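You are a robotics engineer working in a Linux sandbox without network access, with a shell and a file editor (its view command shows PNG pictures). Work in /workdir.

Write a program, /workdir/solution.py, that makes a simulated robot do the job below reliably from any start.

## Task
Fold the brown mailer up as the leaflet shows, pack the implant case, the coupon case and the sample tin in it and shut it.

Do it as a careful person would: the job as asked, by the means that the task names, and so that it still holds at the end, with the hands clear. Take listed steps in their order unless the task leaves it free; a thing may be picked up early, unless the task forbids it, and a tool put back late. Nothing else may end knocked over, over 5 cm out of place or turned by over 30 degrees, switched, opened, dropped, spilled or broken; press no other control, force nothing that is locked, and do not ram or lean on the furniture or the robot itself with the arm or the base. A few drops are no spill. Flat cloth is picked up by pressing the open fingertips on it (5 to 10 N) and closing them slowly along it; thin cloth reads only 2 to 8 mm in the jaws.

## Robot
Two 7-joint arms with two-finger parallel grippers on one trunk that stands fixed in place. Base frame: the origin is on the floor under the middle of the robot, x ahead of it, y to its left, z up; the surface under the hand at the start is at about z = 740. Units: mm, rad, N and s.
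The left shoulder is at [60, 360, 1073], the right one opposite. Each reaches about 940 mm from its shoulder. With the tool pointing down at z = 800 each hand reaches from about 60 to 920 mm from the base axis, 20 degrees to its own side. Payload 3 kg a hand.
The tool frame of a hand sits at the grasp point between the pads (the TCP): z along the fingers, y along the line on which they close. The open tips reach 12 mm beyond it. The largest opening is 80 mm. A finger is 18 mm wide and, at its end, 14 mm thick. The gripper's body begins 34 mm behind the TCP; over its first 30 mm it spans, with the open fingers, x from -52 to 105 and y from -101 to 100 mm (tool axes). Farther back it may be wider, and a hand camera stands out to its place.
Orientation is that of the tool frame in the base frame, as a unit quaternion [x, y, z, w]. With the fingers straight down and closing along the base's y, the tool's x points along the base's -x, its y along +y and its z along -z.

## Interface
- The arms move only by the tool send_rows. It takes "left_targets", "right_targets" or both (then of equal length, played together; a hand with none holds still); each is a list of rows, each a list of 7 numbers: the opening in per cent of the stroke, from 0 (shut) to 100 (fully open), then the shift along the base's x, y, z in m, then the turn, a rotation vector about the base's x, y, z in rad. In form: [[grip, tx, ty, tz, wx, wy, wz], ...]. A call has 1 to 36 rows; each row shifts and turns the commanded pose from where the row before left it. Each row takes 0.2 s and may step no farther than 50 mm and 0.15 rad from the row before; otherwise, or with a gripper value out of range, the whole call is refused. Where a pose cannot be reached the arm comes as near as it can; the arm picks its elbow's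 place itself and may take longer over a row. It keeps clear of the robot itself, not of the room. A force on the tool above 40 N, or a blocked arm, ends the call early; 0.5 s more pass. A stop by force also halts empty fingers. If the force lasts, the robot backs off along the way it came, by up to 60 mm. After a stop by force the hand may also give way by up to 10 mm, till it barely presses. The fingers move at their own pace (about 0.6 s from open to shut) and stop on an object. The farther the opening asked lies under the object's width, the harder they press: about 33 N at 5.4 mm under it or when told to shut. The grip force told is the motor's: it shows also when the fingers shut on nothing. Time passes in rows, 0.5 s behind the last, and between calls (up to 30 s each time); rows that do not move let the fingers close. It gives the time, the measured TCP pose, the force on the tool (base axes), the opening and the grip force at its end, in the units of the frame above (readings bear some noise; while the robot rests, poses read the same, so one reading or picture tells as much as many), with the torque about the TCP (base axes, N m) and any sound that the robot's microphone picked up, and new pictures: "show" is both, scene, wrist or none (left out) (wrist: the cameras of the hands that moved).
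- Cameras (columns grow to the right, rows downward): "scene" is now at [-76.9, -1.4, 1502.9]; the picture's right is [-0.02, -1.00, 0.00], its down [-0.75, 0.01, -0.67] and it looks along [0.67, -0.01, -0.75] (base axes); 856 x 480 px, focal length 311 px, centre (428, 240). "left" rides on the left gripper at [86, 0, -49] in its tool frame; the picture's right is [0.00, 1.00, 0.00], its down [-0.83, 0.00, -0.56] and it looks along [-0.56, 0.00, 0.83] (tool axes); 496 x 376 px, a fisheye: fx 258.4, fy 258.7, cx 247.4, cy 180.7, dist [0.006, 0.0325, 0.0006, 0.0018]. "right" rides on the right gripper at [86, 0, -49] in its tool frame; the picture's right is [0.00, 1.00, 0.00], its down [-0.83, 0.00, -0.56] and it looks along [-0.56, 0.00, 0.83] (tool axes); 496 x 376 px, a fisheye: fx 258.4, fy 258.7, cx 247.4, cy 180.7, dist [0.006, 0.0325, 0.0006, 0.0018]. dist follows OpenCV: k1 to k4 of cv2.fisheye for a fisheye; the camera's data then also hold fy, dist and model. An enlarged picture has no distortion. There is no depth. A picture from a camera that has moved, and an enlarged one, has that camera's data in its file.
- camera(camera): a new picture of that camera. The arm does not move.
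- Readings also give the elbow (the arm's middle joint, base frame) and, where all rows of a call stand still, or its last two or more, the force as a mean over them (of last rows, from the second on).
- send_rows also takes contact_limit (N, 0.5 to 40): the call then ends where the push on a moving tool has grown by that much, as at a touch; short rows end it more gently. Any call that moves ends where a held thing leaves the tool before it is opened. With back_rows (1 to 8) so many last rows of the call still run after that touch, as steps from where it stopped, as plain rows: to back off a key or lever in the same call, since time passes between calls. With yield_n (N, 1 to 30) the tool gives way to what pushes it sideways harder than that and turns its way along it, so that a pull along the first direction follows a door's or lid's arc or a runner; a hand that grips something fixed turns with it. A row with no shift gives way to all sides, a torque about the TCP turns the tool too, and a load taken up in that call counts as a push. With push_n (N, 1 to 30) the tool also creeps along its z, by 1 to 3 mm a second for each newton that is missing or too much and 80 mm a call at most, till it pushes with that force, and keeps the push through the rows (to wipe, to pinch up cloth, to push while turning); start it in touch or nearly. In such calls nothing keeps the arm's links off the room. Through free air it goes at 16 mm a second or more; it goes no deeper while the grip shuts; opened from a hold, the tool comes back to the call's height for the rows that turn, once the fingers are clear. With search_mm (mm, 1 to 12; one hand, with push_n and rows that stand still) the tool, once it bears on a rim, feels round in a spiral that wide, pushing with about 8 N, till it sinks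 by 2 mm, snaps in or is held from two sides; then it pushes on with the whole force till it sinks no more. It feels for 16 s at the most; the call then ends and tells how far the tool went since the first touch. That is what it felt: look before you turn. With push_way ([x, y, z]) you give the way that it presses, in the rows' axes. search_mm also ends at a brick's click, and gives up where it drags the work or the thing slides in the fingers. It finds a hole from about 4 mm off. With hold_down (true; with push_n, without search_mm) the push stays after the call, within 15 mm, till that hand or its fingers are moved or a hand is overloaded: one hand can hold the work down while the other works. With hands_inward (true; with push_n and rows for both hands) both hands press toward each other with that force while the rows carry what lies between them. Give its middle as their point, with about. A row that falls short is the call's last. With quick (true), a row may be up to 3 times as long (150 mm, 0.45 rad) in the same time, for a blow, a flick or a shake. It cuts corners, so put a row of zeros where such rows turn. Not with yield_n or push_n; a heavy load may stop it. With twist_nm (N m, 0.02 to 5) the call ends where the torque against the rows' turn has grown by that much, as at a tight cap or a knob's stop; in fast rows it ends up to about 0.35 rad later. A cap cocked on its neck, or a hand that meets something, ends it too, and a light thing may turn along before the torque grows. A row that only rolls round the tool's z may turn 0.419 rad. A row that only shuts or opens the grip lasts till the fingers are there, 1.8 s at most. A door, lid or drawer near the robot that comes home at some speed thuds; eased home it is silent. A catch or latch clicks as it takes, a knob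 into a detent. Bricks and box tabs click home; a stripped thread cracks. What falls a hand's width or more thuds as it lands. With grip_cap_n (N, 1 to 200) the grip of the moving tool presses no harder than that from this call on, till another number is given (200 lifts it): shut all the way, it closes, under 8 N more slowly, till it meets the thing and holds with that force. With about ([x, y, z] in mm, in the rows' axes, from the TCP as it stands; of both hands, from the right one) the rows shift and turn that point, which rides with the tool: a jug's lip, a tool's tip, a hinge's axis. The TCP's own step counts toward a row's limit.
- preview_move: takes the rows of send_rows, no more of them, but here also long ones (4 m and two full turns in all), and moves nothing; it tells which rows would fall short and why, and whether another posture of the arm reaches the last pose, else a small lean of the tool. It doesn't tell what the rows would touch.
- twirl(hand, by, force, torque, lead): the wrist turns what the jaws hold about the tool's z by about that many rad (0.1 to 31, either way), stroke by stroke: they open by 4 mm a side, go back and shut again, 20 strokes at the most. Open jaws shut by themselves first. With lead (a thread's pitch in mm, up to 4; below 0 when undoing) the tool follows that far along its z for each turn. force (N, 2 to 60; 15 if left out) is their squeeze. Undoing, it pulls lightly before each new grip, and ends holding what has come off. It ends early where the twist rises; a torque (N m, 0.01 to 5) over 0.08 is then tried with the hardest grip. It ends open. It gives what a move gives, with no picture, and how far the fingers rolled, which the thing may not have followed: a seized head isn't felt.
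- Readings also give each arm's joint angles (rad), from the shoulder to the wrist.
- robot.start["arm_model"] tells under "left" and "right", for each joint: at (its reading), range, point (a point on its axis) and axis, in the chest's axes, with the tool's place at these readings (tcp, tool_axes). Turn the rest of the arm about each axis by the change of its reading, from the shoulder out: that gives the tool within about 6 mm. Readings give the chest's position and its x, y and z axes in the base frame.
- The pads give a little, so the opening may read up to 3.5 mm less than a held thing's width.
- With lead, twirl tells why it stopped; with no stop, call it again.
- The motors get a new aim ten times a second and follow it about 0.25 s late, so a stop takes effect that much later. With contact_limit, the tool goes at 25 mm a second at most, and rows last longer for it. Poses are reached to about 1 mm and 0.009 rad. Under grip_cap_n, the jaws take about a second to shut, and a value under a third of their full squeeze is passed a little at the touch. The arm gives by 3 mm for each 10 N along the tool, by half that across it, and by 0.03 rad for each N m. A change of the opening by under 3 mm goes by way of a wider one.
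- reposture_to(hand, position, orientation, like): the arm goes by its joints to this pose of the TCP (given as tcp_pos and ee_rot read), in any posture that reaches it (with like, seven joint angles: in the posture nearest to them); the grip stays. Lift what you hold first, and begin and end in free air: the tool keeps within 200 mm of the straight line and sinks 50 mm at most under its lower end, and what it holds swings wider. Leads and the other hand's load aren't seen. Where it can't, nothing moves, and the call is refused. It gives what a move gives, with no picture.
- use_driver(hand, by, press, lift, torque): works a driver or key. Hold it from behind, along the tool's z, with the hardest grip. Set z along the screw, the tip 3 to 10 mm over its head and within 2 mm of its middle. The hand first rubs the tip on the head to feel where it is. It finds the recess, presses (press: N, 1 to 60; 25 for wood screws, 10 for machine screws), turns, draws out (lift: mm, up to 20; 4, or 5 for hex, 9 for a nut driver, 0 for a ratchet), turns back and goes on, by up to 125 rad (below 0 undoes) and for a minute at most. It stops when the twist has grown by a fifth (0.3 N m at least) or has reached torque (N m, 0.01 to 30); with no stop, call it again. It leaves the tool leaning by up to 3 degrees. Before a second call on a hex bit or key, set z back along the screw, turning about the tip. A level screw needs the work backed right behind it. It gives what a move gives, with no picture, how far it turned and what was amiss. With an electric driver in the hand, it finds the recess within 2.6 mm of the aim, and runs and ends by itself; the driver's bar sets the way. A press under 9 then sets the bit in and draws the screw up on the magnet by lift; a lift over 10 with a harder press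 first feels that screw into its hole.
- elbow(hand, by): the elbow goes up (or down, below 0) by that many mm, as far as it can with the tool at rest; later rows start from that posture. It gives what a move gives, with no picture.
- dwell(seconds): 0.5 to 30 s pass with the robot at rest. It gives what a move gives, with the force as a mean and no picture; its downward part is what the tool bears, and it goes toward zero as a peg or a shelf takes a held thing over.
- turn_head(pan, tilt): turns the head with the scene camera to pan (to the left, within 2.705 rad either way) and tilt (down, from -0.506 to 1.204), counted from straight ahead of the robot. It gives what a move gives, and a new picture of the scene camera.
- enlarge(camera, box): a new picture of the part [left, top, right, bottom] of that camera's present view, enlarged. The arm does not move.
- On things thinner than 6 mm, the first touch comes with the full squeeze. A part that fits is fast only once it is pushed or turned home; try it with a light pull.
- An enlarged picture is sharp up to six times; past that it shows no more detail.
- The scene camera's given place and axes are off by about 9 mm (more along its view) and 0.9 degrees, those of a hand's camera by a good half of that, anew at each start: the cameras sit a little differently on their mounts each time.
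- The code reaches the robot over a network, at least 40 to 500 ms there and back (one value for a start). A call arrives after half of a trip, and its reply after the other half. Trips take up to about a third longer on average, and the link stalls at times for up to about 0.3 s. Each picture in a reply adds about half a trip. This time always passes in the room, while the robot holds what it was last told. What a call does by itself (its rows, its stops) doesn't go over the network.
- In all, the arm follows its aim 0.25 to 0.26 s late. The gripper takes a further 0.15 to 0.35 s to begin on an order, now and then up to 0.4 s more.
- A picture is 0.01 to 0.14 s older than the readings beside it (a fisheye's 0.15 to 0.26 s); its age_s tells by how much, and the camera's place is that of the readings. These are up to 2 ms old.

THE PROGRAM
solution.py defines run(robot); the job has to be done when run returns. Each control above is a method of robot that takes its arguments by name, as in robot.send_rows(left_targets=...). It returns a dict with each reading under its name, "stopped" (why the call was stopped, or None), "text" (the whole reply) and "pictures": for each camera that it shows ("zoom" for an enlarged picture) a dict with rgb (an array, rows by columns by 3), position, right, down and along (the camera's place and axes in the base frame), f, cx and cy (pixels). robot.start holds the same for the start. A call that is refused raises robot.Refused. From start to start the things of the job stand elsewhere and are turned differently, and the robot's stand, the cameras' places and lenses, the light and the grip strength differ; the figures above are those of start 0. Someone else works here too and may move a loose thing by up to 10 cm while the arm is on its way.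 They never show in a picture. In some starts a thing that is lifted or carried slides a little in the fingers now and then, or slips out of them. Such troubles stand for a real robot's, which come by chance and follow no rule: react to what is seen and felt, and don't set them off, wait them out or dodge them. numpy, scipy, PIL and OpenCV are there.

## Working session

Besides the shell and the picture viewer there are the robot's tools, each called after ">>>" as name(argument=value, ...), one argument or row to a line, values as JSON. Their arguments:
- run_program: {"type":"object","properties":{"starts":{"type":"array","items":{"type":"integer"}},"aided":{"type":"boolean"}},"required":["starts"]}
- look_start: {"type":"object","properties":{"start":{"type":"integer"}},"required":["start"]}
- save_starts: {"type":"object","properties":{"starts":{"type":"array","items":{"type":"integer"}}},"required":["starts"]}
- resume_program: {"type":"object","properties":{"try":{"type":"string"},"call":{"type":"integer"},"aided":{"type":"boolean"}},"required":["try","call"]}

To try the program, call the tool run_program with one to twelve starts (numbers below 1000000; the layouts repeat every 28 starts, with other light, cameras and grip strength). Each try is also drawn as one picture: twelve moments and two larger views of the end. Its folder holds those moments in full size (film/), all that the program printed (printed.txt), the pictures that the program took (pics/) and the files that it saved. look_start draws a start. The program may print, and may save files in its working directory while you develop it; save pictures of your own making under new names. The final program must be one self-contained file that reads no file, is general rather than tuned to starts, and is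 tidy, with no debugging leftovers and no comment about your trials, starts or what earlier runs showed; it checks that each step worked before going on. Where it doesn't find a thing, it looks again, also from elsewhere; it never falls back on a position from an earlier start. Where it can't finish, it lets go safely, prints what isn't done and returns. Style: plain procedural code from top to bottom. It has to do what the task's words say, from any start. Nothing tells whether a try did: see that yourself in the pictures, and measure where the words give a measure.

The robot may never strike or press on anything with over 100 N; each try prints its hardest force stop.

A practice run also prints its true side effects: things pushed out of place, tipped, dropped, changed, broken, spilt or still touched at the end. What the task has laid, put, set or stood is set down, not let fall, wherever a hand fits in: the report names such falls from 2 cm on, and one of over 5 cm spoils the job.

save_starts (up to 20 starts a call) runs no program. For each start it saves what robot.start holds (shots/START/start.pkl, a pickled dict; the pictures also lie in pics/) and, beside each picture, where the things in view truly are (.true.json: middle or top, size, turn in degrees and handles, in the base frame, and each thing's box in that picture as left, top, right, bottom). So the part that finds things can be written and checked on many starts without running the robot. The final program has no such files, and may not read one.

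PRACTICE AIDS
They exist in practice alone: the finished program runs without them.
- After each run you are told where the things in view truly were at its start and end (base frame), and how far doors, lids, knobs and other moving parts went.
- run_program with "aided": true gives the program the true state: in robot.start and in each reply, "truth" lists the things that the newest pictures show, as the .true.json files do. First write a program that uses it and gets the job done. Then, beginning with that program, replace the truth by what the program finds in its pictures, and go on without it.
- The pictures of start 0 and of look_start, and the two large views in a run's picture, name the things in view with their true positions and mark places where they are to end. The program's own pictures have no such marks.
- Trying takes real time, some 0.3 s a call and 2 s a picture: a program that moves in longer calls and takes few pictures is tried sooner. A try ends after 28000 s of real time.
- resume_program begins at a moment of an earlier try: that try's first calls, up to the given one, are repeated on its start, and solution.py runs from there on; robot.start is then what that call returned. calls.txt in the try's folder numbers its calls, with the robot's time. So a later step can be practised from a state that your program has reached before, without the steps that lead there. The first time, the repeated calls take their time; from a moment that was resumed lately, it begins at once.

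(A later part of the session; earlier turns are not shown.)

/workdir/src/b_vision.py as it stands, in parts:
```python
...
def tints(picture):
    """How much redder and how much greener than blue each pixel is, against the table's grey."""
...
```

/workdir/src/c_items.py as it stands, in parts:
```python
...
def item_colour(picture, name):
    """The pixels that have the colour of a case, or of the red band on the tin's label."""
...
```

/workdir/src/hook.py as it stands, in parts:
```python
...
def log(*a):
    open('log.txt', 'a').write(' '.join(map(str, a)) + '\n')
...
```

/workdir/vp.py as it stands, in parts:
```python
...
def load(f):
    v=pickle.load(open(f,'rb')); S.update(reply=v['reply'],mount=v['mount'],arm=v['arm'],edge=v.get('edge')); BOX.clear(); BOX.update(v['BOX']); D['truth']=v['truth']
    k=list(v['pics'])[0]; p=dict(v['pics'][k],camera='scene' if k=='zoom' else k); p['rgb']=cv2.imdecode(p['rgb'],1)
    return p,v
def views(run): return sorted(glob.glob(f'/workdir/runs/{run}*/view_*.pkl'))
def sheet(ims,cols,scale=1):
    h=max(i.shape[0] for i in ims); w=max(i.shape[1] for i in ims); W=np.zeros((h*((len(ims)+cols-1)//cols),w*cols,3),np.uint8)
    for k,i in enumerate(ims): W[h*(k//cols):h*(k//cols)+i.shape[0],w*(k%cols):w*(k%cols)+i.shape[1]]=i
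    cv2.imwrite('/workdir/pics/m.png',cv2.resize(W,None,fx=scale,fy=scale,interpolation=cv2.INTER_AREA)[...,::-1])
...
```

```bash
cd /workdir; cat runs/100_start0/printed.txt; head -c 1500 runs/100_start0/log.txt; echo; cat runs/099_start12/printed.txt; head -c 900 runs/099_start12/log.txt; ls -d runs/08[3-9]*; tail -5 runs/083*/calls.txt | cut -c1-200; for s in 4 5 9 13 7 11 8 12; do echo "-- $s"; W=130 ./lg 098_start$s 21 | grep -e share -e 'bend_tuck:1478' -e shut_lid:150; done
```

```text
the left hand found no way to its place
shut wR=0.3(z835) wL=-1.3(z835)
dwell, slow lift wR=0.3(z832) wL=-1.3(z831)
later wR=0.3(z832) wL=-1.3(z831)
15 N wR=0.3(z832) wL=-1.3(z832)
The mailer is folded, packed and shut.
== step 21 shut the lid call 359 real 573
#360 t=741 look:678 enlarg 
     share 0.72/348 at 499 -13 -97 err u-0.0 v-1.3 yaw0.1  eFL=89/90 eBL=89/90 oL=90/90 tL=91/94 iL=89/85 eFR=86/82 oR=49/90 tR=51/94 iR=60/85
#361 reposture_to REFUSED it found no way there; nothing moved
#362 reposture_to REFUSED it found no way there; nothing moved
#363 t=741 spy2:1659 enlarg 
   SPY shut wR=0.3(z835) wL=-1.3(z835)
#364 t=747 shut_lid:1669 repost |l [ -0.2 -19.6 227.5] F[-0.2  1.3 -1. ] w63.7 |r [392.6 -20.2 247.9] F[ 1.3  1.  -0.2] w60.6
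#365 t=749 shut_lid:1669  |l [ -0.1 -20.5  94.4] F[-0.6 -0.6 -0.8] w29.6 |r [392.7 -20.8 248.1] F[0.  0.5 0.5] w60.6
#366 t=751 shut_lid:1669  |l [  0.1 -19.9  72.5] F[ 0.5  0.1 -0.4] w29.6 |r [392.8 -20.6 248. ] F[0.7 0.4 0.3] w60.6
#367 t=753 shut_lid:1670  |l [  0.1 -19.7  60.8] F[-0.1 -0.2  0.1] w29.6 |r [392.7 -20.6 248. ] F[ 0.8  0.6 -0.8] w60.6
#368 t=754 shut_lid:1670  |l [  0.1 -19.2  49.9] F[-0.8 -0.2  0.1] w29.6 |r [392.7 -20.7 248.1] F[-0.9  0.9  0.1] w60.6
#369 t=756 shut_lid:1670  |l [ -0.3 -19.9  37.4] F[-0.4 -0.9 -0.5] w29.6 |r [392.7 -20.7 248.1] F[ 0.2 -0.5  0.4] w60.6
#370 t=758 shut_lid:1670  |l [  0.2 -18.8  32.7] F[-1.4 -0.8  6.5] w29.8 |r [392.7 -20.7 248.1] F[0.7 0.6 0.1] w60.6
#371 t=770 shut_lid:1670 dwell |l [  0.3 -18.7  32.6] F[-0.7 -0.2  5.8] w29.8 |r [392.7 -20.7 248.1] F[ 0.1 -0.2  0.6] w60.6
|l [  0.3 -18.7  32.6] F[-0.7 -0.2  5.8] w29.8 |r [392.7 -20.7 248.1] F[ 0.1 -0.2  0.6] w60.6
#372 t=772 shut_lid:1671  |l [  0.3 -
the mailer does not look as it should
shut wR=1.2(z758) Lid=0.7(z757) B=12.3(z746) T=0.8(z769) F=42.7(z776) wL=0.0(z757)
Trying to shut the lid: the left hand found nothing to press on.
Not done: I could not shut the lid (the mailer does not look as it should), nor do the steps after it.
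== step 21 shut the lid call 394 real 719
#395 t=841 look:678 enlarg 
#396 t=841 look:678 enlarg 
#397 t=841 look:678 enlarg 
     share 0.05/252 at 502 3 -89 err u152.8 v67.4 yaw-57.9 tilt5 F=43/96 B=12/83 Lid=1/-49 eFR=0/81 eBR=1/83 oR=0/90 tR=4/94 iR=0/85
#398 t=841 spy2:1659 enlarg 
   SPY shut wR=1.2(z758) Lid=0.7(z757) B=12.3(z746) T=0.8(z769) F=42.7(z776) wL=0.0(z757)
#399 t=847 shut_lid:1669 repost |l [  0.8 -19.9 227.2] F[-0.5 -0.6  0.6] w63.6 |r [401.5 -78.1 247.6] F[-0.1  1.2  0.5] w60.1
#400 t=850 shut_lid:1669  |l [ -0.6 -19.8  94.5] F[-0.1 -1.1  0.7] w29.9 |r [401.6 -78.1 247.6] F[ 0.3 -1.   0.3] w60.1
#401 t=852 shut_lid:1669  |l [ -0.  -19.9  72.3] F[ 0.1 -0.6  1. ] w29.9 |r [401.4 -78.1 247.6] F[-0.3  0.4 -0.2] w60.1
#402 t=854 shut_lid:1670  |l [  0.7 -20.1  61.3] F[ 0.1 -0.4  0.1] w29.9 |r [401.5 -78.2 247.6] F[ 1.3  0.8 -0.1] w60.1
#403 t=856 shut_lid:1670  |l [  0.3 runs/083_start13
runs/084_start13
runs/085_start13
runs/086_start13
runs/087_start0
runs/087_start6
runs/087_start8
runs/087_start9
runs/088_start0
runs/088_start1
runs/088_start13
runs/088_start8
runs/089_start0
runs/089_start1
runs/089_start13
runs/089_start8
415 670.3 s reposture_to
416 671.7 s send_rows
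417 674.9 s reposture_to
418 685.5 s dwell
419 685.6 s enlarge
-- 4
 share 0.76/357 at 494 5 -89 err u-1.2 v-0.8 yaw0.2 eFL=89/90 eBL=89/90 oL=90/90 tL=94/94 iL=85/85 eFR=89/81 oR=90/90 tR=94/94 iR=
#389 bend_tuck:1478 |l [-4.4 38. 150.7] F[-1.3 1.8 4.5] w41.1 |r [58.2 53.3 131.4] F[1.2 -0.1 -0.3] w5
#393 shut_lid:1501 |l [-4.6 -16.8 95.8] F[2. 0.4 2.2] w44.3 |r [404. -69.8 248.1] F[-0.1 0.1 0.5] w49.9
#394 shut_lid:1502 |l [-5.7 -32.2 77.6] F[0.5 -0. 2.1] w47.7 |r [404. -69.9 248.1] F[-0. -0.2 -0.5] w49.9
#395 shut_lid:1503 |l [-5.5 -33. 72.7] F[-0.4 0.5 2.3] w48 |r [403.9 -69.8 248.1] F[-0.5 0.1 -0.1] w49.9
 share 0.98/189 at 495 7 -90 err u-1.1 v-0.3 yaw0.3 eFL=89/90 eBL=89/90 wL=90/90 oL=90/90 tL=94/94 iL=86/85 eFR=89/82 eBR=89/83 oR
-- 5
 share 0.75/348 at 495 14 -89 err u-0.3 v-0.3 yaw-0.2 eFL=89/90 eBL=89/90 oL=90/90 tL=94/94 iL=85/85 eFR=89/90 oR=90/90 tR=94/94 i
#404 bend_tuck:1478 |l [-4.7 38.5 149.5] F[0. 1.1 4.3] w40.4 |r [58. 53.6 131.2] F[1.4 -2. 0. ] w4.9
#408 shut_lid:1501 |l [-4.7 -15.9 94.2] F[-0.4 -0.3 1.2] w44.9 |r [411.3 -73.9 247.6] F[0.1 0.2 0.6] w50.1
#409 shut_lid:1502 |l [-4.6 -32.8 77.1] F[0.6 0.8 1.5] w47.5 |r [411.3 -73.8 247.6] F[0.9 -0.2 0.3] w50.1
#410 shut_lid:1503 |l [-4.6 -33. 72. ] F[-0.5 0. 2.7] w47.6 |r [411.3 -73.9 247.6] F[-0.8 -0.5 0.2] w50.1
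 share 0.96/215 at 498 16 -90 err u-0.1 v0.2 yaw0.1 eFL=89/90 eBL=90/90 wL=89/90 oL=90/90 tL=94/94 iL=86/85 eFR=89/90 eBR=90/91 oR
-- 9
 share 0.88/357 at 494 10 -90 err u-0.1 v-0.9 yaw-0.4 eFL=89/81 eBL=89/83 oL=90/90 tL=94/94 iL=85/85 eFR=89/90 oR=90/90 tR=94/94 i
#396 bend_tuck:1478 |l [-4.9 38.2 150.3] F[-1.1 3.2 3.3] w41 |r [58. 53.1 129.2] F[-0. -1.1 -0.2] w4.8
#400 shut_lid:1501 |l [-6.2 -15.7 94.8] F[0.2 0.3 2.3] w45 |r [409.6 -66.3 248.2] F[0.3 -0.9 -0.7] w49.6
#401 shut_lid:1502 |l [-5.7 -32.8 78.3] F[0.4 -0. 2.5] w47.5 |r [409.6 -66.4 248.2] F[1.1 -0.3 -0.4] w49.6
#402 shut_lid:1503 |l [-5.6 -33.2 72.1] F[-0.2 -1.9 2.7] w47.6 |r [409.6 -66.4 248.2] F[0.4 0.3 0.1] w49.6
 share 0.89/201 at 497 11 -91 err u-2.9 v-0.7 yaw0.4 eFL=89/81 eBL=90/83 wL=89/90 oL=90/88 tL=94/94 iL=85/85 eFR=89/87 eBR=90/87 o
-- 13
 share 0.80/347 at 498 9 -92 err u0.8 v-0.5 yaw-0.4 eFL=89/90 eBL=89/90 oL=90/90 tL=94/94 iL=85/85 eFR=89/90 oR=90/90 tR=95/94 iR=
#365 bend_tuck:1478 |l [-4.2 37.3 150.8] F[0.2 3.1 5.5] w41.1 |r [58.4 53.1 129.8] F[1.3 -2.2 0.3] w4.9
#369 shut_lid:1501 |l [-6.3 -16.8 93.6] F[0.1 -0.7 2.6] w48.9 |r [410.9 -55.7 247.6] F[0. -0.3 -0.2] w50.3
#370 shut_lid:1502 |l [-6.5 -32.4 78.1] F[-1.6 0.4 4.5] w47.9 |r [411. -55.8 247.6] F[0.7 -1.2 0.8] w50.3
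#371 shut_lid:1503 |l [-6.4 -32.4 72.2] F[0.3 -0.7 3.4] w47.8 |r [411. -55.8 247.6] F[-0.1 -0.6 0. ] w50.3
 share 0.97/221 at 498 11 -93 err u-0.1 v-0.2 yaw0.6 eFL=89/90 eBL=89/90 wL=89/90 oL=90/90 tL=94/94 iL=86/85 eFR=89/90 eBR=89/91 o
-- 7
 share 0.83/355 at 495 14 -90 err u0.3 v0 yaw-0.2 eFL=89/90 eBL=89/90 oL=90/90 tL=94/94 iL=85/85 eFR=89/90 oR=90/90 tR=94/94 iR=85
#384 bend_tuck:1478 |l [-5. 38.2 149.4] F[0.6 1.9 4.9] w40.7 |r [58.1 53.2 130.6] F[0.9 -3.4 -1.2] w5
#388 shut_lid:1501 |l [-5.2 -16.7 94.5] F[0.7 -0. 2.2] w46 |r [413.8 -66.1 247.5] F[0.6 0.4 0. ] w49.6
#389 shut_lid:1502 |l [-5.8 -33.8 76.7] F[-0.2 -1.8 3.4] w48.5 |r [413.9 -66.2 247.6] F[-0.8 0.2 0.5] w49.6
#390 shut_lid:1503 |l [-5.7 -33. 72.7] F[-0.5 0.3 3.6] w48.3 |r [413.8 -66.1 247.5] F[0. 0.5 0.4] w49.6
 share 0.94/215 at 493 17 -91 err u-0.2 v-0.1 yaw0.1 eFL=89/90 eBL=90/90 wL=89/90 oL=90/90 tL=94/94 iL=86/85 eFR=89/90 wR=103/100 
-- 11
 share 0.81/349 at 500 6 -89 err u-0.2 v-1.1 yaw-0.8 eFL=89/90 eBL=89/90 oL=90/90 tL=94/94 iL=85/85 eFR=89/90 oR=90/90 tR=94/94 iR
#393 bend_tuck:1478 |l [-3.5 38. 152.3] F[-1.8 -1.1 11.1] w41.5 |r [59.5 53.8 130.5] F[1. 2.2 -0.6] w5.1
#397 shut_lid:1501 |l [-4.3 -16.8 94.9] F[-0.6 0.3 1.9] w44.6 |r [404.9 -76. 248.1] F[0. 0.1 -0.7] w50.4
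#398 shut_lid:1502 |l [-4.3 -32.5 77.1] F[0.8 0.2 2.2] w47.6 |r [404.9 -75.9 248.1] F[-0.5 -0.1 -0.1] w50.4
#399 shut_lid:1503 |l [-4.5 -32.7 71.9] F[-0.9 0.6 2.7] w47.6 |r [404.9 -76. 248.2] F[-0.2 -0.2 0.2] w50.4
 share 0.97/215 at 503 7 -89 err u-1 v-0.7 yaw0 eFL=89/90 eBL=89/90 wL=89/90 oL=90/90 tL=94/94 iL=85/85 eFR=89/90 wR=103/100 oR=90
-- 8
 share 0.75/357 at 494 -2 -90 err u-0 v-0.4 yaw0 eFL=89/81 oL=90/90 tL=94/94 iL=85/85 eFR=89/90 eBR=89/91 oR=90/90 tR=94/94 iR=85/
#385 bend_tuck:1478 |l [-4.8 37.5 149.5] F[-1.1 0.8 4. ] w41.3 |r [58.1 53.4 129.5] F[0.3 -0.5 -1. ] w4.8
#389 shut_lid:1501 |l [-5.4 -16.9 95.3] F[-0.4 0.7 3. ] w44.6 |r [397.9 -63.8 247.3] F[-0. 0.1 0.8] w50.3
#390 shut_lid:1502 |l [-5.2 -33.2 78. ] F[-0.7 0.5 2.8] w47.7 |r [397.9 -63.9 247.3] F[-1. 0.6 -0.6] w50.3
#391 shut_lid:1503 |l [-5.2 -33.6 72.5] F[-0.4 -1. 3.9] w47.5 |r [397.9 -63.8 247.3] F[0.5 0.5 -0.1] w50.3
 share 0.89/222 at 496 -1 -92 err u-4.3 v0.2 yaw-0.1 eFL=89/81 eBL=89/84 wL=89/90 oL=90/88 tL=94/94 iL=85/85 eFR=89/86 wR=103/100 
-- 12
 share 0.78/365 at 502 3 -89 err u-0.3 v-1.4 yaw0.1 eFL=89/82 eBL=89/83 oL=90/90 tL=95/94 iL=85/85 eFR=89/81 oR=90/90 tR=94/94 iR=
#413 bend_tuck:1478 |l [-5.1 37.7 149.5] F[-1.7 0.1 4. ] w41.4 |r [58.8 53.7 130.5] F[1.3 -1.2 -0.5] w4.7
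#417 shut_lid:1501 |l [-5.4 -16.7 95.4] F[1.2 -1.1 2.3] w46 |r [401.7 -78.3 247.5] F[0.8 0.3 -0.1] w49.4
#418 shut_lid:1502 |l [-4.8 -33.1 78.1] F[-0.5 -0.2 2.5] w48.2 |r [401.7 -78.3 247.5] F[0.2 0.1 -0.2] w49.4
#419 shut_lid:1503 |l [-5. -33.5 72.8] F[-0.5 0. 3.1] w48.2 |r [401.7 -78.3 247.5] F[-0.4 -0.5 -0.2] w49.4
 share 0.95/213 at 505 5 -90 err u-0.4 v-0.9 yaw-0.3 eFL=89/81 eBL=89/83 wL=90/90 oL=90/90 tL=94/94 iL=85/85 eFR=89/82 wR=103/100 
```

```bash
cd /workdir; for s in 2 3 4 5 6 7 8 9 10 11 12 13; do echo -n "$s: "; grep -e '^== step' -e share runs/098_start$s/log.txt | awk '/^== step/{st=$3} /share/{ if (st>=6 && st<=13) {b="";l="";f=""; for(i=1;i<=NF;i++){ if($i ~ /^B=/) b=$i; if($i ~ /^Lid=/) l=$i; if($i ~ /^F=/) f=$i}; if (b!="" || l!="") printf "[%s %s %s %s] ", st, f, b, l}}'; echo; done | cut -c1-330; W=150 ./lg 098_start2 6 7; W=150 ./lg 098_start4 6 7
```

```text
2: [6 F=87/92 B=63/63 Lid=-50/-49] [8 F=87/92 B=58/60 Lid=-50/-50] [8 F=87/93 B=55/57 Lid=-50/-50] [9 F=87/93 B=55/57 Lid=-50/-51] [10 F=87/94 B=55/57 Lid=-50/-51] [10 F=87/94 B=52/54 Lid=-50/-51] [11 F=88/95 B=52/54 Lid=-50/-51] [12 F=89/95 B=53/54 ] 
3: [6 F=88/93 B=66/65 Lid=-51/-50] [8 F=88/94 B=60/61 Lid=-52/-52] [8 F=88/95 B=59/60 Lid=-52/-53] [9 F=89/95 B=58/60 Lid=-52/-53] [10 F=89/96 B=58/60 Lid=-52/-53] [10 F=89/96 B=56/57 Lid=-52/-53] [11 F=88/96 B=56/57 Lid=-52/-53] [12 F=90/97 B=58/58 ] [13 F=89/98 B=58/59 ] 
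4: [6 F=89/90 B=64/64 Lid=-50/-49] [8 F=89/91 B=59/59 Lid=-50/-49] [8 F=89/91 B=55/55 Lid=-51/-50] [9 F=89/91 B=55/55 Lid=-51/-50] [10 F=89/92 B=55/55 Lid=-51/-50] [10 F=89/92 B=56/56 Lid=-51/-51] [11 F=89/93 B=56/56 Lid=-51/-51] [12 F=89/94 B=57/56 ] [13 F=90/94 B=57/58 ] 
5: [6 F=87/92 B=63/63 Lid=-49/-48] [8 F=87/93 B=58/59 Lid=-49/-50] [8 F=87/94 B=52/54 Lid=-50/-51] [9 F=87/94 B=52/54 Lid=-50/-51] [10 F=87/95 B=52/54 Lid=-50/-51] [10 F=87/95 B=57/58 Lid=-50/-51] [11 F=87/96 B=57/58 Lid=-50/-51] [12 F=90/96 B=56/57 ] [13 F=89/97 B=56/57 ] 
6: 
7: [6 F=88/93 B=64/64 Lid=-50/-49] [8 F=88/94 B=59/60 Lid=-50/-50] [8 F=88/94 B=59/61 Lid=-50/-51] [9 F=88/95 B=59/61 Lid=-50/-51] [10 F=88/95 B=59/61 Lid=-50/-51] [10 F=88/95 B=60/61 Lid=-51/-51] [11 F=88/96 B=60/62 Lid=-51/-52] [12 F=90/96 B=58/59 ] [13 F=89/97 B=58/59 ] 
8: [6 F=87/92 B=62/63 Lid=-49/-48] [8 F=87/92 B=57/59 Lid=-49/-49] [8 F=87/93 B=55/57 Lid=-49/-50] [9 F=88/93 B=55/57 Lid=-49/-50] [10 F=88/94 B=55/57 Lid=-49/-50] [10 F=88/94 B=53/54 Lid=-50/-50] [11 F=88/95 B=53/54 Lid=-50/-50] [12 F=90/95 B=55/55 ] [13 F=90/96 B=55/56 ] 
9: [6 F=88/90 B=63/64 Lid=-50/-50] [8 F=88/90 B=59/60 Lid=-50/-51] [8 F=88/91 B=55/57 Lid=-50/-52] [9 F=88/91 B=55/64 Lid=-50/-38] [10 F=88/92 B=55/61 Lid=-50/-35] [10 F=88/92 B=55/56 Lid=-51/-31] [11 F=88/92 B=55/55 Lid=-51/-31] [12 F=90/93 B=55/55 ] [13 F=90/94 B=56/56 ] 
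10: [6 F=88/88 B=64/64 Lid=-50/-49] [8 F=88/89 B=59/59 Lid=-50/-49] [8 F=88/89 B=54/55 Lid=-50/-50] [9 F=88/90 B=54/55 Lid=-50/-51] [10 F=88/90 B=54/54 Lid=-50/-50] [10 F=88/91 B=58/59 Lid=-50/-50] [11 F=89/91 B=58/59 Lid=-50/-50] [12 F=89/92 B=57/58 ] [13 F=90/92 B=57/57 ] 
11: [6 F=84/94 B=62/60 Lid=-50/-47] [8 F=84/95 B=57/58 Lid=-50/-50] [8 F=84/96 B=55/57 Lid=-50/-51] [9 F=84/96 B=55/56 Lid=-50/-51] [10 F=84/96 B=55/57 Lid=-50/-51] [10 F=84/97 B=56/58 Lid=-50/-52] [11 F=84/97 B=56/58 Lid=-50/-52] [12 F=89/97 B=56/57 ] [13 F=89/98 B=56/56 ] 
12: [6 F=84/92 B=63/60 Lid=-50/-46] [8 F=84/93 B=58/59 Lid=-50/-50] [8 F=84/93 B=56/59 Lid=-50/-51] [9 F=84/94 B=56/59 Lid=-50/-52] [10 F=84/94 B=56/59 Lid=-50/-52] [10 F=84/94 B=54/57 Lid=-50/-52] [11 F=84/94 B=54/57 Lid=-50/-52] [12 F=90/95 B=55/56 ] [13 F=89/95 B=56/57 ] 
13: [6 F=86/94 B=64/63 Lid=-50/-48] [8 F=86/94 B=60/61 Lid=-50/-50] [8 F=86/95 B=56/57 Lid=-50/-50] [9 F=86/95 B=56/58 Lid=-50/-50] [10 F=86/96 B=56/58 Lid=-50/-51] [10 F=86/96 B=58/59 Lid=-50/-51] [11 F=86/97 B=58/59 Lid=-50/-51] [12 F=90/98 B=57/58 ] [13 F=90/98 B=57/58 ] 
== step 6 fold the back wall call 121 real 256
#123 pinch_lid:1182 |l [-74.5 155.4 103.9] F[0.3 0.2 0.3] w79.7 |r [155.3 -0.9 5.6] F[-1.2 0.6 26.3] w59.8
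#124 pinch_lid:1183 |l [-75.2 154.7 104. ] F[-0.4 0.3 0.6] w2.8 |r [155.3 -0.9 5.6] F[-0.6 0.7 24.6] w59.8
#125 fold_back_wall:1200 |l [-76.5 155.3 100.9] F[-0.1 3.8 0.3] w2.9 |r [154.9 -1.4 5.5] F[-1.6 -0.1 24.4] w59.8
#126 fold_back_wall:1200 |l [-78.2 142.3 103.6] F[-4.9 6.5 3.7] w2.8 |r [154.9 -1.6 5.5] F[0. -1. 25.7] w59.8
#127 fold_back_wall:1200 |l [-78.7 96.6 107.3] F[-6.3 3.8 6.6] w2.8 |r [154.9 -1.5 5.4] F[-0.5 -2.1 25. ] w59.8
#128 fold_back_wall:1200 |l [-77.8 65.3 97.4] F[-2.9 -2. 9.8] w2.9 |r [154.9 -1.5 5.4] F[1.1 -2.2 25.6] w59.8
#129 fold_back_wall:1200 |l [-77.1 55.4 92.6] F[-3.6 0.1 8.9] w2.9 |r [155. -1.4 5.4] F[-0.1 -0.5 25. ] w59.8
#130 fold_back_wall:1200 |l [-77.3 123.7 105.7] F[-3.7 0.9 0.8] w3 |r [155.3 -1.4 5.4] F[0.1 -1. 25.6] w59.8
#131 release_lid:1188 |l [-75.7 123.8 105.3] F[-0.1 0.2 -0.5] w48.5 |r [155.3 -1.4 5.4] F[-0.2 -1.1 25.1] w59.8
#132 release_lid:1189 |l [-152.8 179.9 134.5] F[0.9 0. 0.3] w48.5 |r [155.3 -1.4 5.4] F[1. -1.3 26.2] w59.8
 share 0.83/303 at 370 -3 -90 err u0.6 v-0.3 yaw-0.1 F=87/92 B=63/63 Lid=-50/-49 eFL=-11/0 eFR=-11/0
== step 7 slide the mailer in from the edge call 135 real 308
== step 6 fold the back wall call 117 real 269
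#119 pinch_lid:1182 |l [-76.3 154.2 104.1] F[-0.1 0.4 -0.6] w79.3 |r [153.9 -0.7 5.3] F[-1.1 1.1 24.5] w59.4
#120 pinch_lid:1183 |l [-75.7 153.6 104.3] F[-0.2 0.4 0.9] w2.7 |r [153.9 -0.7 5.3] F[-0.3 1. 24.9] w59.4
#121 fold_back_wall:1200 |l [-77. 154.7 101. ] F[-2. 3.3 -0.8] w2.8 |r [153.6 -1.1 5.3] F[-0.6 -1.6 24.2] w59.4
#122 fold_back_wall:1200 |l [-78.3 140.9 103.8] F[-2.3 5.8 -0.2] w2.8 |r [153.5 -1.5 5.3] F[-0.8 -1.1 25.7] w59.4
#123 fold_back_wall:1200 |l [-79.5 96.7 106.7] F[-5.8 2.6 7.8] w2.7 |r [153.5 -1.7 5.3] F[1. -1.7 26.6] w59.4
#124 fold_back_wall:1200 |l [-77.7 65.1 96.5] F[-3.8 -0.7 7.6] w2.8 |r [153.7 -1.6 5.3] F[0.9 -0.7 25.1] w59.4
#125 fold_back_wall:1200 |l [-77.6 55.2 92.4] F[-2.7 -0.7 9.6] w2.9 |r [153.8 -1.6 5.3] F[0.7 -1. 24. ] w59.4
#126 fold_back_wall:1200 |l [-77.1 123.2 105.8] F[-3.5 0.9 0.5] w2.6 |r [154.1 -1.4 5.1] F[2.3 -0.9 25.4] w59.4
#127 release_lid:1188 |l [-76.2 122.8 105.2] F[-0.2 -0.8 -0.4] w47.9 |r [154.1 -1.4 5.1] F[1.5 -0.6 25.6] w59.4
#128 release_lid:1189 |l [-153.9 180. 135.1] F[0.6 0.1 -0.5] w47.9 |r [154.1 -1.3 5.1] F[0.6 -2.5 25.3] w59.4
 share 0.81/309 at 325 -11 -89 err u-0.9 v-0.3 yaw-0.5 F=89/90 B=64/64 Lid=-50/-49 eFL=-15/0 eFR=-15/0
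== step 7 slide the mailer in from the edge call 131 real 325
```

```bash
cd /workdir; cat > /tmp/a.py <<'E'
exec(open('vp.py').read())
p,v=load('runs/098_start3/view_302.pkl')
r,g=tints(p)
m=item_colour(p,'implant case')
ys,xs=np.nonzero(m); x0,y0=int(np.median(xs))-90,int(np.median(ys))-70
x0=max(0,x0);y0=max(0,y0)
crop=lambda a:a[y0:y0+140,x0:x0+180]
ims=[crop(p['rgb']),np.dstack([crop(np.uint8(np.clip(-r*255,0,255)))]*3),np.dstack([crop(np.uint8(m*255))]*3),np.dstack([crop(np.uint8(((r<-0.17)&(g<-0.02))*255))]*3)]
sheet([cv2.resize(i,None,fx=2,fy=2,interpolation=cv2.INTER_NEAREST) for i in ims],4)
print(np.round(crop(r)[::10,::12],1))
E
python3 - < /tmp/a.py
```

```text
[[ 0.   0.   0.   0.  -0.  -0.  -0.  -0.  -0.  -0.  -0.  -0.  -0.  -0.  -0. ]
 [ 0.   0.   0.   0.  -0.  -0.  -0.  -0.  -0.  -0.  -0.  -0.  -0.  -0.  -0. ]
 [ 0.   0.   0.  -0.  -0.  -0.  -0.  -0.  -0.  -0.  -0.  -0.  -0.  -0.  -0. ]
 [-0.  -0.  -0.  -0.  -0.  -0.  -0.  -0.  -0.  -0.  -0.  -0.  -0.  -0.  -0. ]
 [ 0.  -0.  -0.  -0.  -0.5 -0.5 -0.5 -0.5 -0.5 -0.6 -0.5 -0.5 -0.3 -0.  -0. ]
 [-0.  -0.  -0.  -0.  -0.8 -0.8 -0.8 -0.8 -0.7 -0.8 -0.8 -0.8 -0.7 -0.  -0. ]
 [-0.  -0.  -0.  -0.1 -0.6 -0.7 -0.7 -0.7 -0.7 -0.7 -0.7 -0.7 -0.7 -0.  -0. ]
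 [-0.  -0.  -0.  -0.  -0.6 -0.6 -0.6 -0.6 -0.6 -0.7 -0.7 -0.7 -0.7 -0.  -0. ]
 [-0.  -0.  -0.  -0.  -0.5 -0.4 -0.2 -0.2 -0.2 -0.3 -0.5 -0.6 -0.6 -0.  -0. ]
 [-0.  -0.  -0.  -0.  -0.5 -0.3 -0.  -0.  -0.  -0.  -0.  -0.6 -0.6 -0.  -0. ]
 [-0.  -0.  -0.  -0.  -0.4 -0.4 -0.  -0.   0.  -0.  -0.  -0.5 -0.6 -0.  -0. ]
 [-0.  -0.  -0.  -0.  -0.4 -0.4 -0.  -0.  -0.  -0.1 -0.  -0.5 -0.3 -0.  -0. ]
 [-0.  -0.  -0.  -0.  -0.4 -0.4 -0.  -0.  -0.  -0.1 -0.  -0.4 -0.1 -0.  -0. ]
 [-0.  -0.  -0.  -0.  -0.5 -0.4 -0.  -0.   0.  -0.1 -0.1 -0.4 -0.  -0.  -0. ]]
```

View /workdir/pics/m.png

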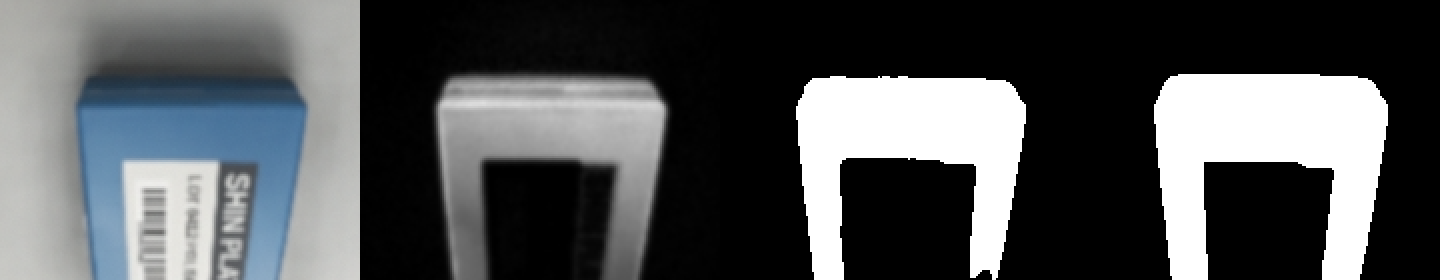

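```bash
cd /workdir; grep -e item -e '!!' -e '^== step' runs/098_start6/log.txt | cut -c1-140 | head -24; echo; grep -e item -e '!!' -e '^== step' runs/098_start10/log.txt | cut -c1-140 | sed -n '1,12p;/step 18/,$p' | head -50; cat > /tmp/a.py <<'E'
exec(open('vp.py').read())
ims=[]
for r in ('098_start6','098_start10'):
    for f in views(r)[::-1]:
        p,v=load(f)
        if v['who']=='survey': ims.append(p['rgb']); break
sheet(ims,2,0.8)
E
python3 - < /tmp/a.py
```

```text
== step 1 find the blank and the things call 0 real 0
     item implant case [422.1 421.2  44. ] [422.0, 420.0, 749.0] 44.0 0
     item coupon case [ 375.2 -245.1   66. ] [374.0, -243.0, 748.0] -114.0 0
     item sample tin [ 456.5 -146.3  102.1] [455.0, -145.0, 749.0] 100.0 0
== step 2 slide the blank to the table's edge call 13 real 24
     item implant case [422.1 421.1  44. ] [422.0, 420.0, 749.0] 44.0 0
     item coupon case [ 375.2 -245.1   66. ] [374.0, -243.0, 748.0] -114.0 0
     item sample tin [ 456.5 -146.3  102.1] [455.0, -145.0, 749.0] 100.0 0
     item implant case [422.1 421.2  44. ] [422.0, 420.0, 749.0] 44.0 0
     item coupon case [ 375.2 -245.1   66. ] [374.0, -243.0, 748.0] -114.0 0
     item sample tin [ 456.5 -146.3  102.1] [455.0, -145.0, 749.0] 100.0 0
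     item implant case [423.5 418.9  44. ] [422.0, 420.0, 749.0] 44.0 0
     item implant case [424.1 419.2  44. ] [422.0, 420.0, 749.0] 44.0 0
  !! there is no free place for the implant case
     item implant case [422.5 423.   44. ] [423.0, 422.0, 749.0] 44.0 0
     item coupon case [ 375.2 -245.1   66. ] [374.0, -243.0, 748.0] -114.0 0
     item sample tin [ 456.5 -146.3  102.1] [455.0, -145.0, 749.0] 100.0 0
     item implant case [422.5 423.   44. ] [423.0, 422.0, 749.0] 44.0 0
     item coupon case [ 375.2 -245.1   66. ] [374.0, -243.0, 748.0] -114.0 0
     item sample tin [ 456.5 -146.3  102.1] [455.0, -145.0, 749.0] 100.0 0
     item implant case [424.1 420.8  44. ] [423.0, 422.0, 749.0] 44.0 0
     item implant case [424.2 421.3  44. ] [423.0, 422.0, 749.0] 44.0 0
  !! there is no free place for the implant case
     item implant case [422.3 424.6  44. ] [422.0, 424.0, 749.0] 44.0 0

== step 1 find the blank and the things call 0 real 0
     item implant case [514.6 245.5  66. ] [516.0, 245.0, 749.0] 65.0 0
     item coupon case [ 311.1 -316.8   11. ] [310.0, -315.0, 748.0] 10.0 0
     item sample tin [ 477.9 -469.    40.8] [475.0, -467.0, 749.0] -140.0 0
== step 2 slide the blank to the table's edge call 13 real 23
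     item implant case [514.5 245.4  66. ] [516.0, 245.0, 749.0] 65.0 0
     item coupon case [ 311.  -316.8   11. ] [310.0, -315.0, 748.0] 10.0 0
     item sample tin [ 477.9 -469.    40.8] [475.0, -467.0, 749.0] -140.0 0
     item implant case [514.6 245.5  66. ] [516.0, 245.0, 749.0] 65.0 0
     item coupon case [ 311.  -316.8   11. ] [310.0, -315.0, 748.0] 10.0 0
     item sample tin [ 477.9 -469.    40.8] [475.0, -467.0, 749.0] -140.0 0
     item coupon case [ 308.3 -316.9   11. ] [310.0, -315.0, 748.0] 10.0 0
== step 18 pack the implant case call 310 real 695
     item implant case [518.7 360.5 179. ] [520.0, 359.0, 749.0] -1.0 0
     item coupon case [ 517.8 -345.5    1. ] [516.0, -344.0, 748.0] 0.0 0
     item sample tin [ 477.9 -469.    40.8] [475.0, -467.0, 749.0] -140.0 0
     item implant case [518.7 358.5 179. ] [520.0, 359.0, 749.0] -1.0 0
     item implant case [519.1 358.8   0. ] [520.0, 359.0, 749.0] -1.0 0
     item implant case [493.4  34.    1. ] [495.0, 35.0, 752.0] 1.0 0
== step 19 pack the coupon case call 328 real 718
     item coupon case [ 517.9 -345.4    1. ] [516.0, -344.0, 748.0] 0.0 0
     item sample tin [ 477.9 -469.    40.8] [475.0, -467.0, 749.0] -140.0 0
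     item coupon case [ 473.1 -412.6    1. ] [476.0, -410.0, 748.0] 0.0 0
     item coupon case [ 473.3 -411.8    1. ] [476.0, -410.0, 748.0] 0.0 0
     item coupon case [ 473.3 -411.8    0. ] [476.0, -410.0, 748.0] 0.0 0
     item coupon case [ 473.  -411.8    0. ] [476.0, -410.0, 748.0] 0.0 0
     item coupon case [ 473.7 -411.8    0. ] [476.0, -410.0, 748.0] 0.0 0
     item coupon case [ 473.  -411.7    0. ] [476.0, -410.0, 748.0] 0.0 0
     item coupon case [ 473. -412.    0.] [476.0, -410.0, 748.0] 0.0 0
     item coupon case [ 473.1 -412.1    0. ] [476.0, -410.0, 748.0] 0.0 0
     item coupon case [ 473.5 -412.     0. ] [476.0, -410.0, 748.0] 0.0 0
     item coupon case [ 473.3 -412.     0. ] [476.0, -410.0, 748.0] 0.0 0
     item coupon case [ 473.1 -411.7    0. ] [476.0, -410.0, 748.0] 0.0 0
     item coupon case [ 473.3 -411.8    0. ] [476.0, -410.0, 748.0] 0.0 0
     item coupon case [ 473.3 -412.2    0. ] [476.0, -410.0, 748.0] 0.0 0
     item coupon case [ 473.3 -412.2    0. ] [476.0, -410.0, 748.0] 0.0 0
     item coupon case [ 473.7 -411.4    1. ] [476.0, -410.0, 748.0] 0.0 0
     item coupon case [ 478.  -411.7    2. ] [476.0, -410.0, 748.0] 0.0 0
     item sample tin [ 478.7 -468.6   42.1] [476.0, -467.0, 749.0] -140.0 0
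     item coupon case [ 473.1 -411.9    1. ] [476.0, -410.0, 748.0] 0.0 0
     item coupon case [ 473.6 -411.9    0. ] [476.0, -410.0, 748.0] 0.0 0
     item coupon case [ 473.2 -411.7    0. ] [476.0, -410.0, 748.0] 0.0 0
     item coupon case [ 473.1 -411.8    0. ] [476.0, -410.0, 748.0] 0.0 0
     item coupon case [ 473.1 -412.     0. ] [476.0, -410.0, 748.0] 0.0 0
     item coupon case [ 473.4 -411.7    0. ] [476.0, -410.0, 748.0] 0.0 0
     item coupon case [ 472.9 -412.3    0. ] [476.0, -410.0, 748.0] 0.0 0
     item coupon case [ 473.6 -411.9    0. ] [476.0, -410.0, 748.0] 0.0 0
     item coupon case [ 472.9 -412.2    0. ] [476.0, -410.0, 748.0] 0.0 0
     item coupon case [ 473.5 -412.1    0. ] [476.0, -410.0, 748.0] 0.0 0
     item coupon case [ 473.2 -411.9    1. ] [476.0, -410.0, 748.0] 0.0 0
```

View /workdir/pics/m.png

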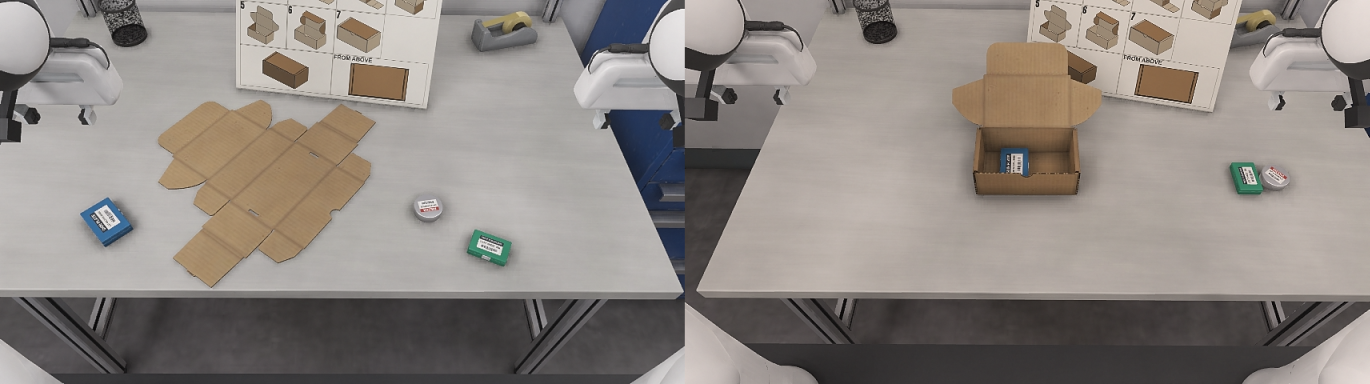

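```bash
cd /workdir; cat > /tmp/a.py <<'E'
import glob,re,numpy as np
for d in sorted(glob.glob('runs/09[2-8]*')):
    last={}; out=[]; step=0; who=''
    try: L=open(d+'/log.txt').read().split('\n')
    except: continue
    carried=False
    for l in L:
        m=re.match(r'== step (\d+)',l)
        if m: step=int(m.group(1))
        m=re.match(r'#\d+ t=\d+ (\w+):',l)
        if m:
            who=m.group(1)
            if who=='set_down': carried=True
        if 'left the tool' in l and who in('pick','carry_low','pack','make_room','set_down'): out.append(f'SLIP@{step}:{who}')
        if '!!' in l and 'fingers' in l: out.append(f'{step}:{l.strip()}')
        m=re.match(r'\s+item (\w+ \w+) .*\[([-\d.]+), ([-\d.]+), ([-\d.]+)\] ([-\d.]+)',l)
        if m:
            n=m.group(1); p=np.array([float(m.group(2)),float(m.group(3))])
            if n in last and np.linalg.norm(p-last[n])>8:
                out.append(f"{n[:3]}@{step} {'carried' if carried else 'MOVED('+who+')'} {last[n].astype(int).tolist()}->{p.astype(int).tolist()}" if step<18 or not carried else ''); carried=False
            last[n]=p
    print(d[5:],' | '.join(o for o in out if o))
E
python3 - < /tmp/a.py; grep -l 'slid\|slip' runs/09[2-8]*/log.txt | head
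```

```text
092_start0 sam@20 MOVED(lies_under) [656, -365]->[709, -366] | sam@20 MOVED(lies_under) [709, -366]->[737, -367]
093_start1 imp@2 carried [334, 316]->[419, 425] | cou@2 carried [433, -270]->[441, -381] | sam@2 carried [537, -147]->[581, -245]
093_start10 
093_start2 imp@2 carried [415, 258]->[461, 380]
093_start3 cou@2 carried [488, -122]->[504, -142] | cou@2 carried [504, -142]->[607, -261]
093_start4 imp@2 carried [417, 318]->[419, 426] | cou@2 carried [356, -285]->[501, -335]
093_start6 cou@2 carried [374, -243]->[402, -349] | sam@2 carried [455, -145]->[598, -230]
094_start13 
095_start1 imp@2 carried [334, 316]->[397, 436] | cou@2 carried [433, -270]->[442, -375] | sam@2 carried [537, -147]->[602, -285]
095_start10 
095_start3 cou@2 carried [488, -122]->[626, -286]
095_start4 imp@2 carried [417, 318]->[418, 435] | cou@2 carried [356, -285]->[521, -346]
096_start3 
098_start10 cou@2 carried [310, -315]->[516, -344] | imp@2 carried [516, 245]->[520, 359] | cou@19 MOVED(lies_under) [516, -344]->[476, -410]
098_start11 sam@2 carried [449, -285]->[443, -375] | cou@2 carried [683, -86]->[689, -284]
098_start12 imp@2 carried [548, 456]->[657, 405] | cou@2 carried [471, -252]->[481, -361] | sam@2 carried [374, -111]->[614, -286]
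098_start13 cou@2 carried [466, -266]->[464, -375]
098_start2 sam@2 carried [626, -309]->[619, -405] | imp@2 carried [415, 258]->[422, 375]
098_start3 cou@2 carried [488, -122]->[627, -285]
098_start4 imp@2 carried [417, 318]->[419, 434] | cou@2 carried [356, -285]->[521, -343]
098_start5 imp@2 carried [438, 275]->[441, 389] | sam@2 carried [552, -245]->[560, -345] | cou@2 carried [392, -221]->[399, -359]
098_start6 
098_start7 cou@2 carried [445, -315]->[446, -420] | imp@2 carried [474, 211]->[545, 345]
098_start8 cou@2 carried [446, -279]->[442, -390] | imp@2 carried [421, 263]->[419, 375]
098_start9 cou@2 carried [438, -238]->[441, -360] | sam@2 carried [481, -112]->[600, -285]
runs/092_start0/log.txt
runs/093_start1/log.txt
runs/093_start10/log.txt
runs/093_start2/log.txt
runs/093_start3/log.txt
runs/093_start4/log.txt
runs/093_start6/log.txt
runs/095_start1/log.txt
runs/095_start10/log.txt
runs/095_start3/log.txt
```

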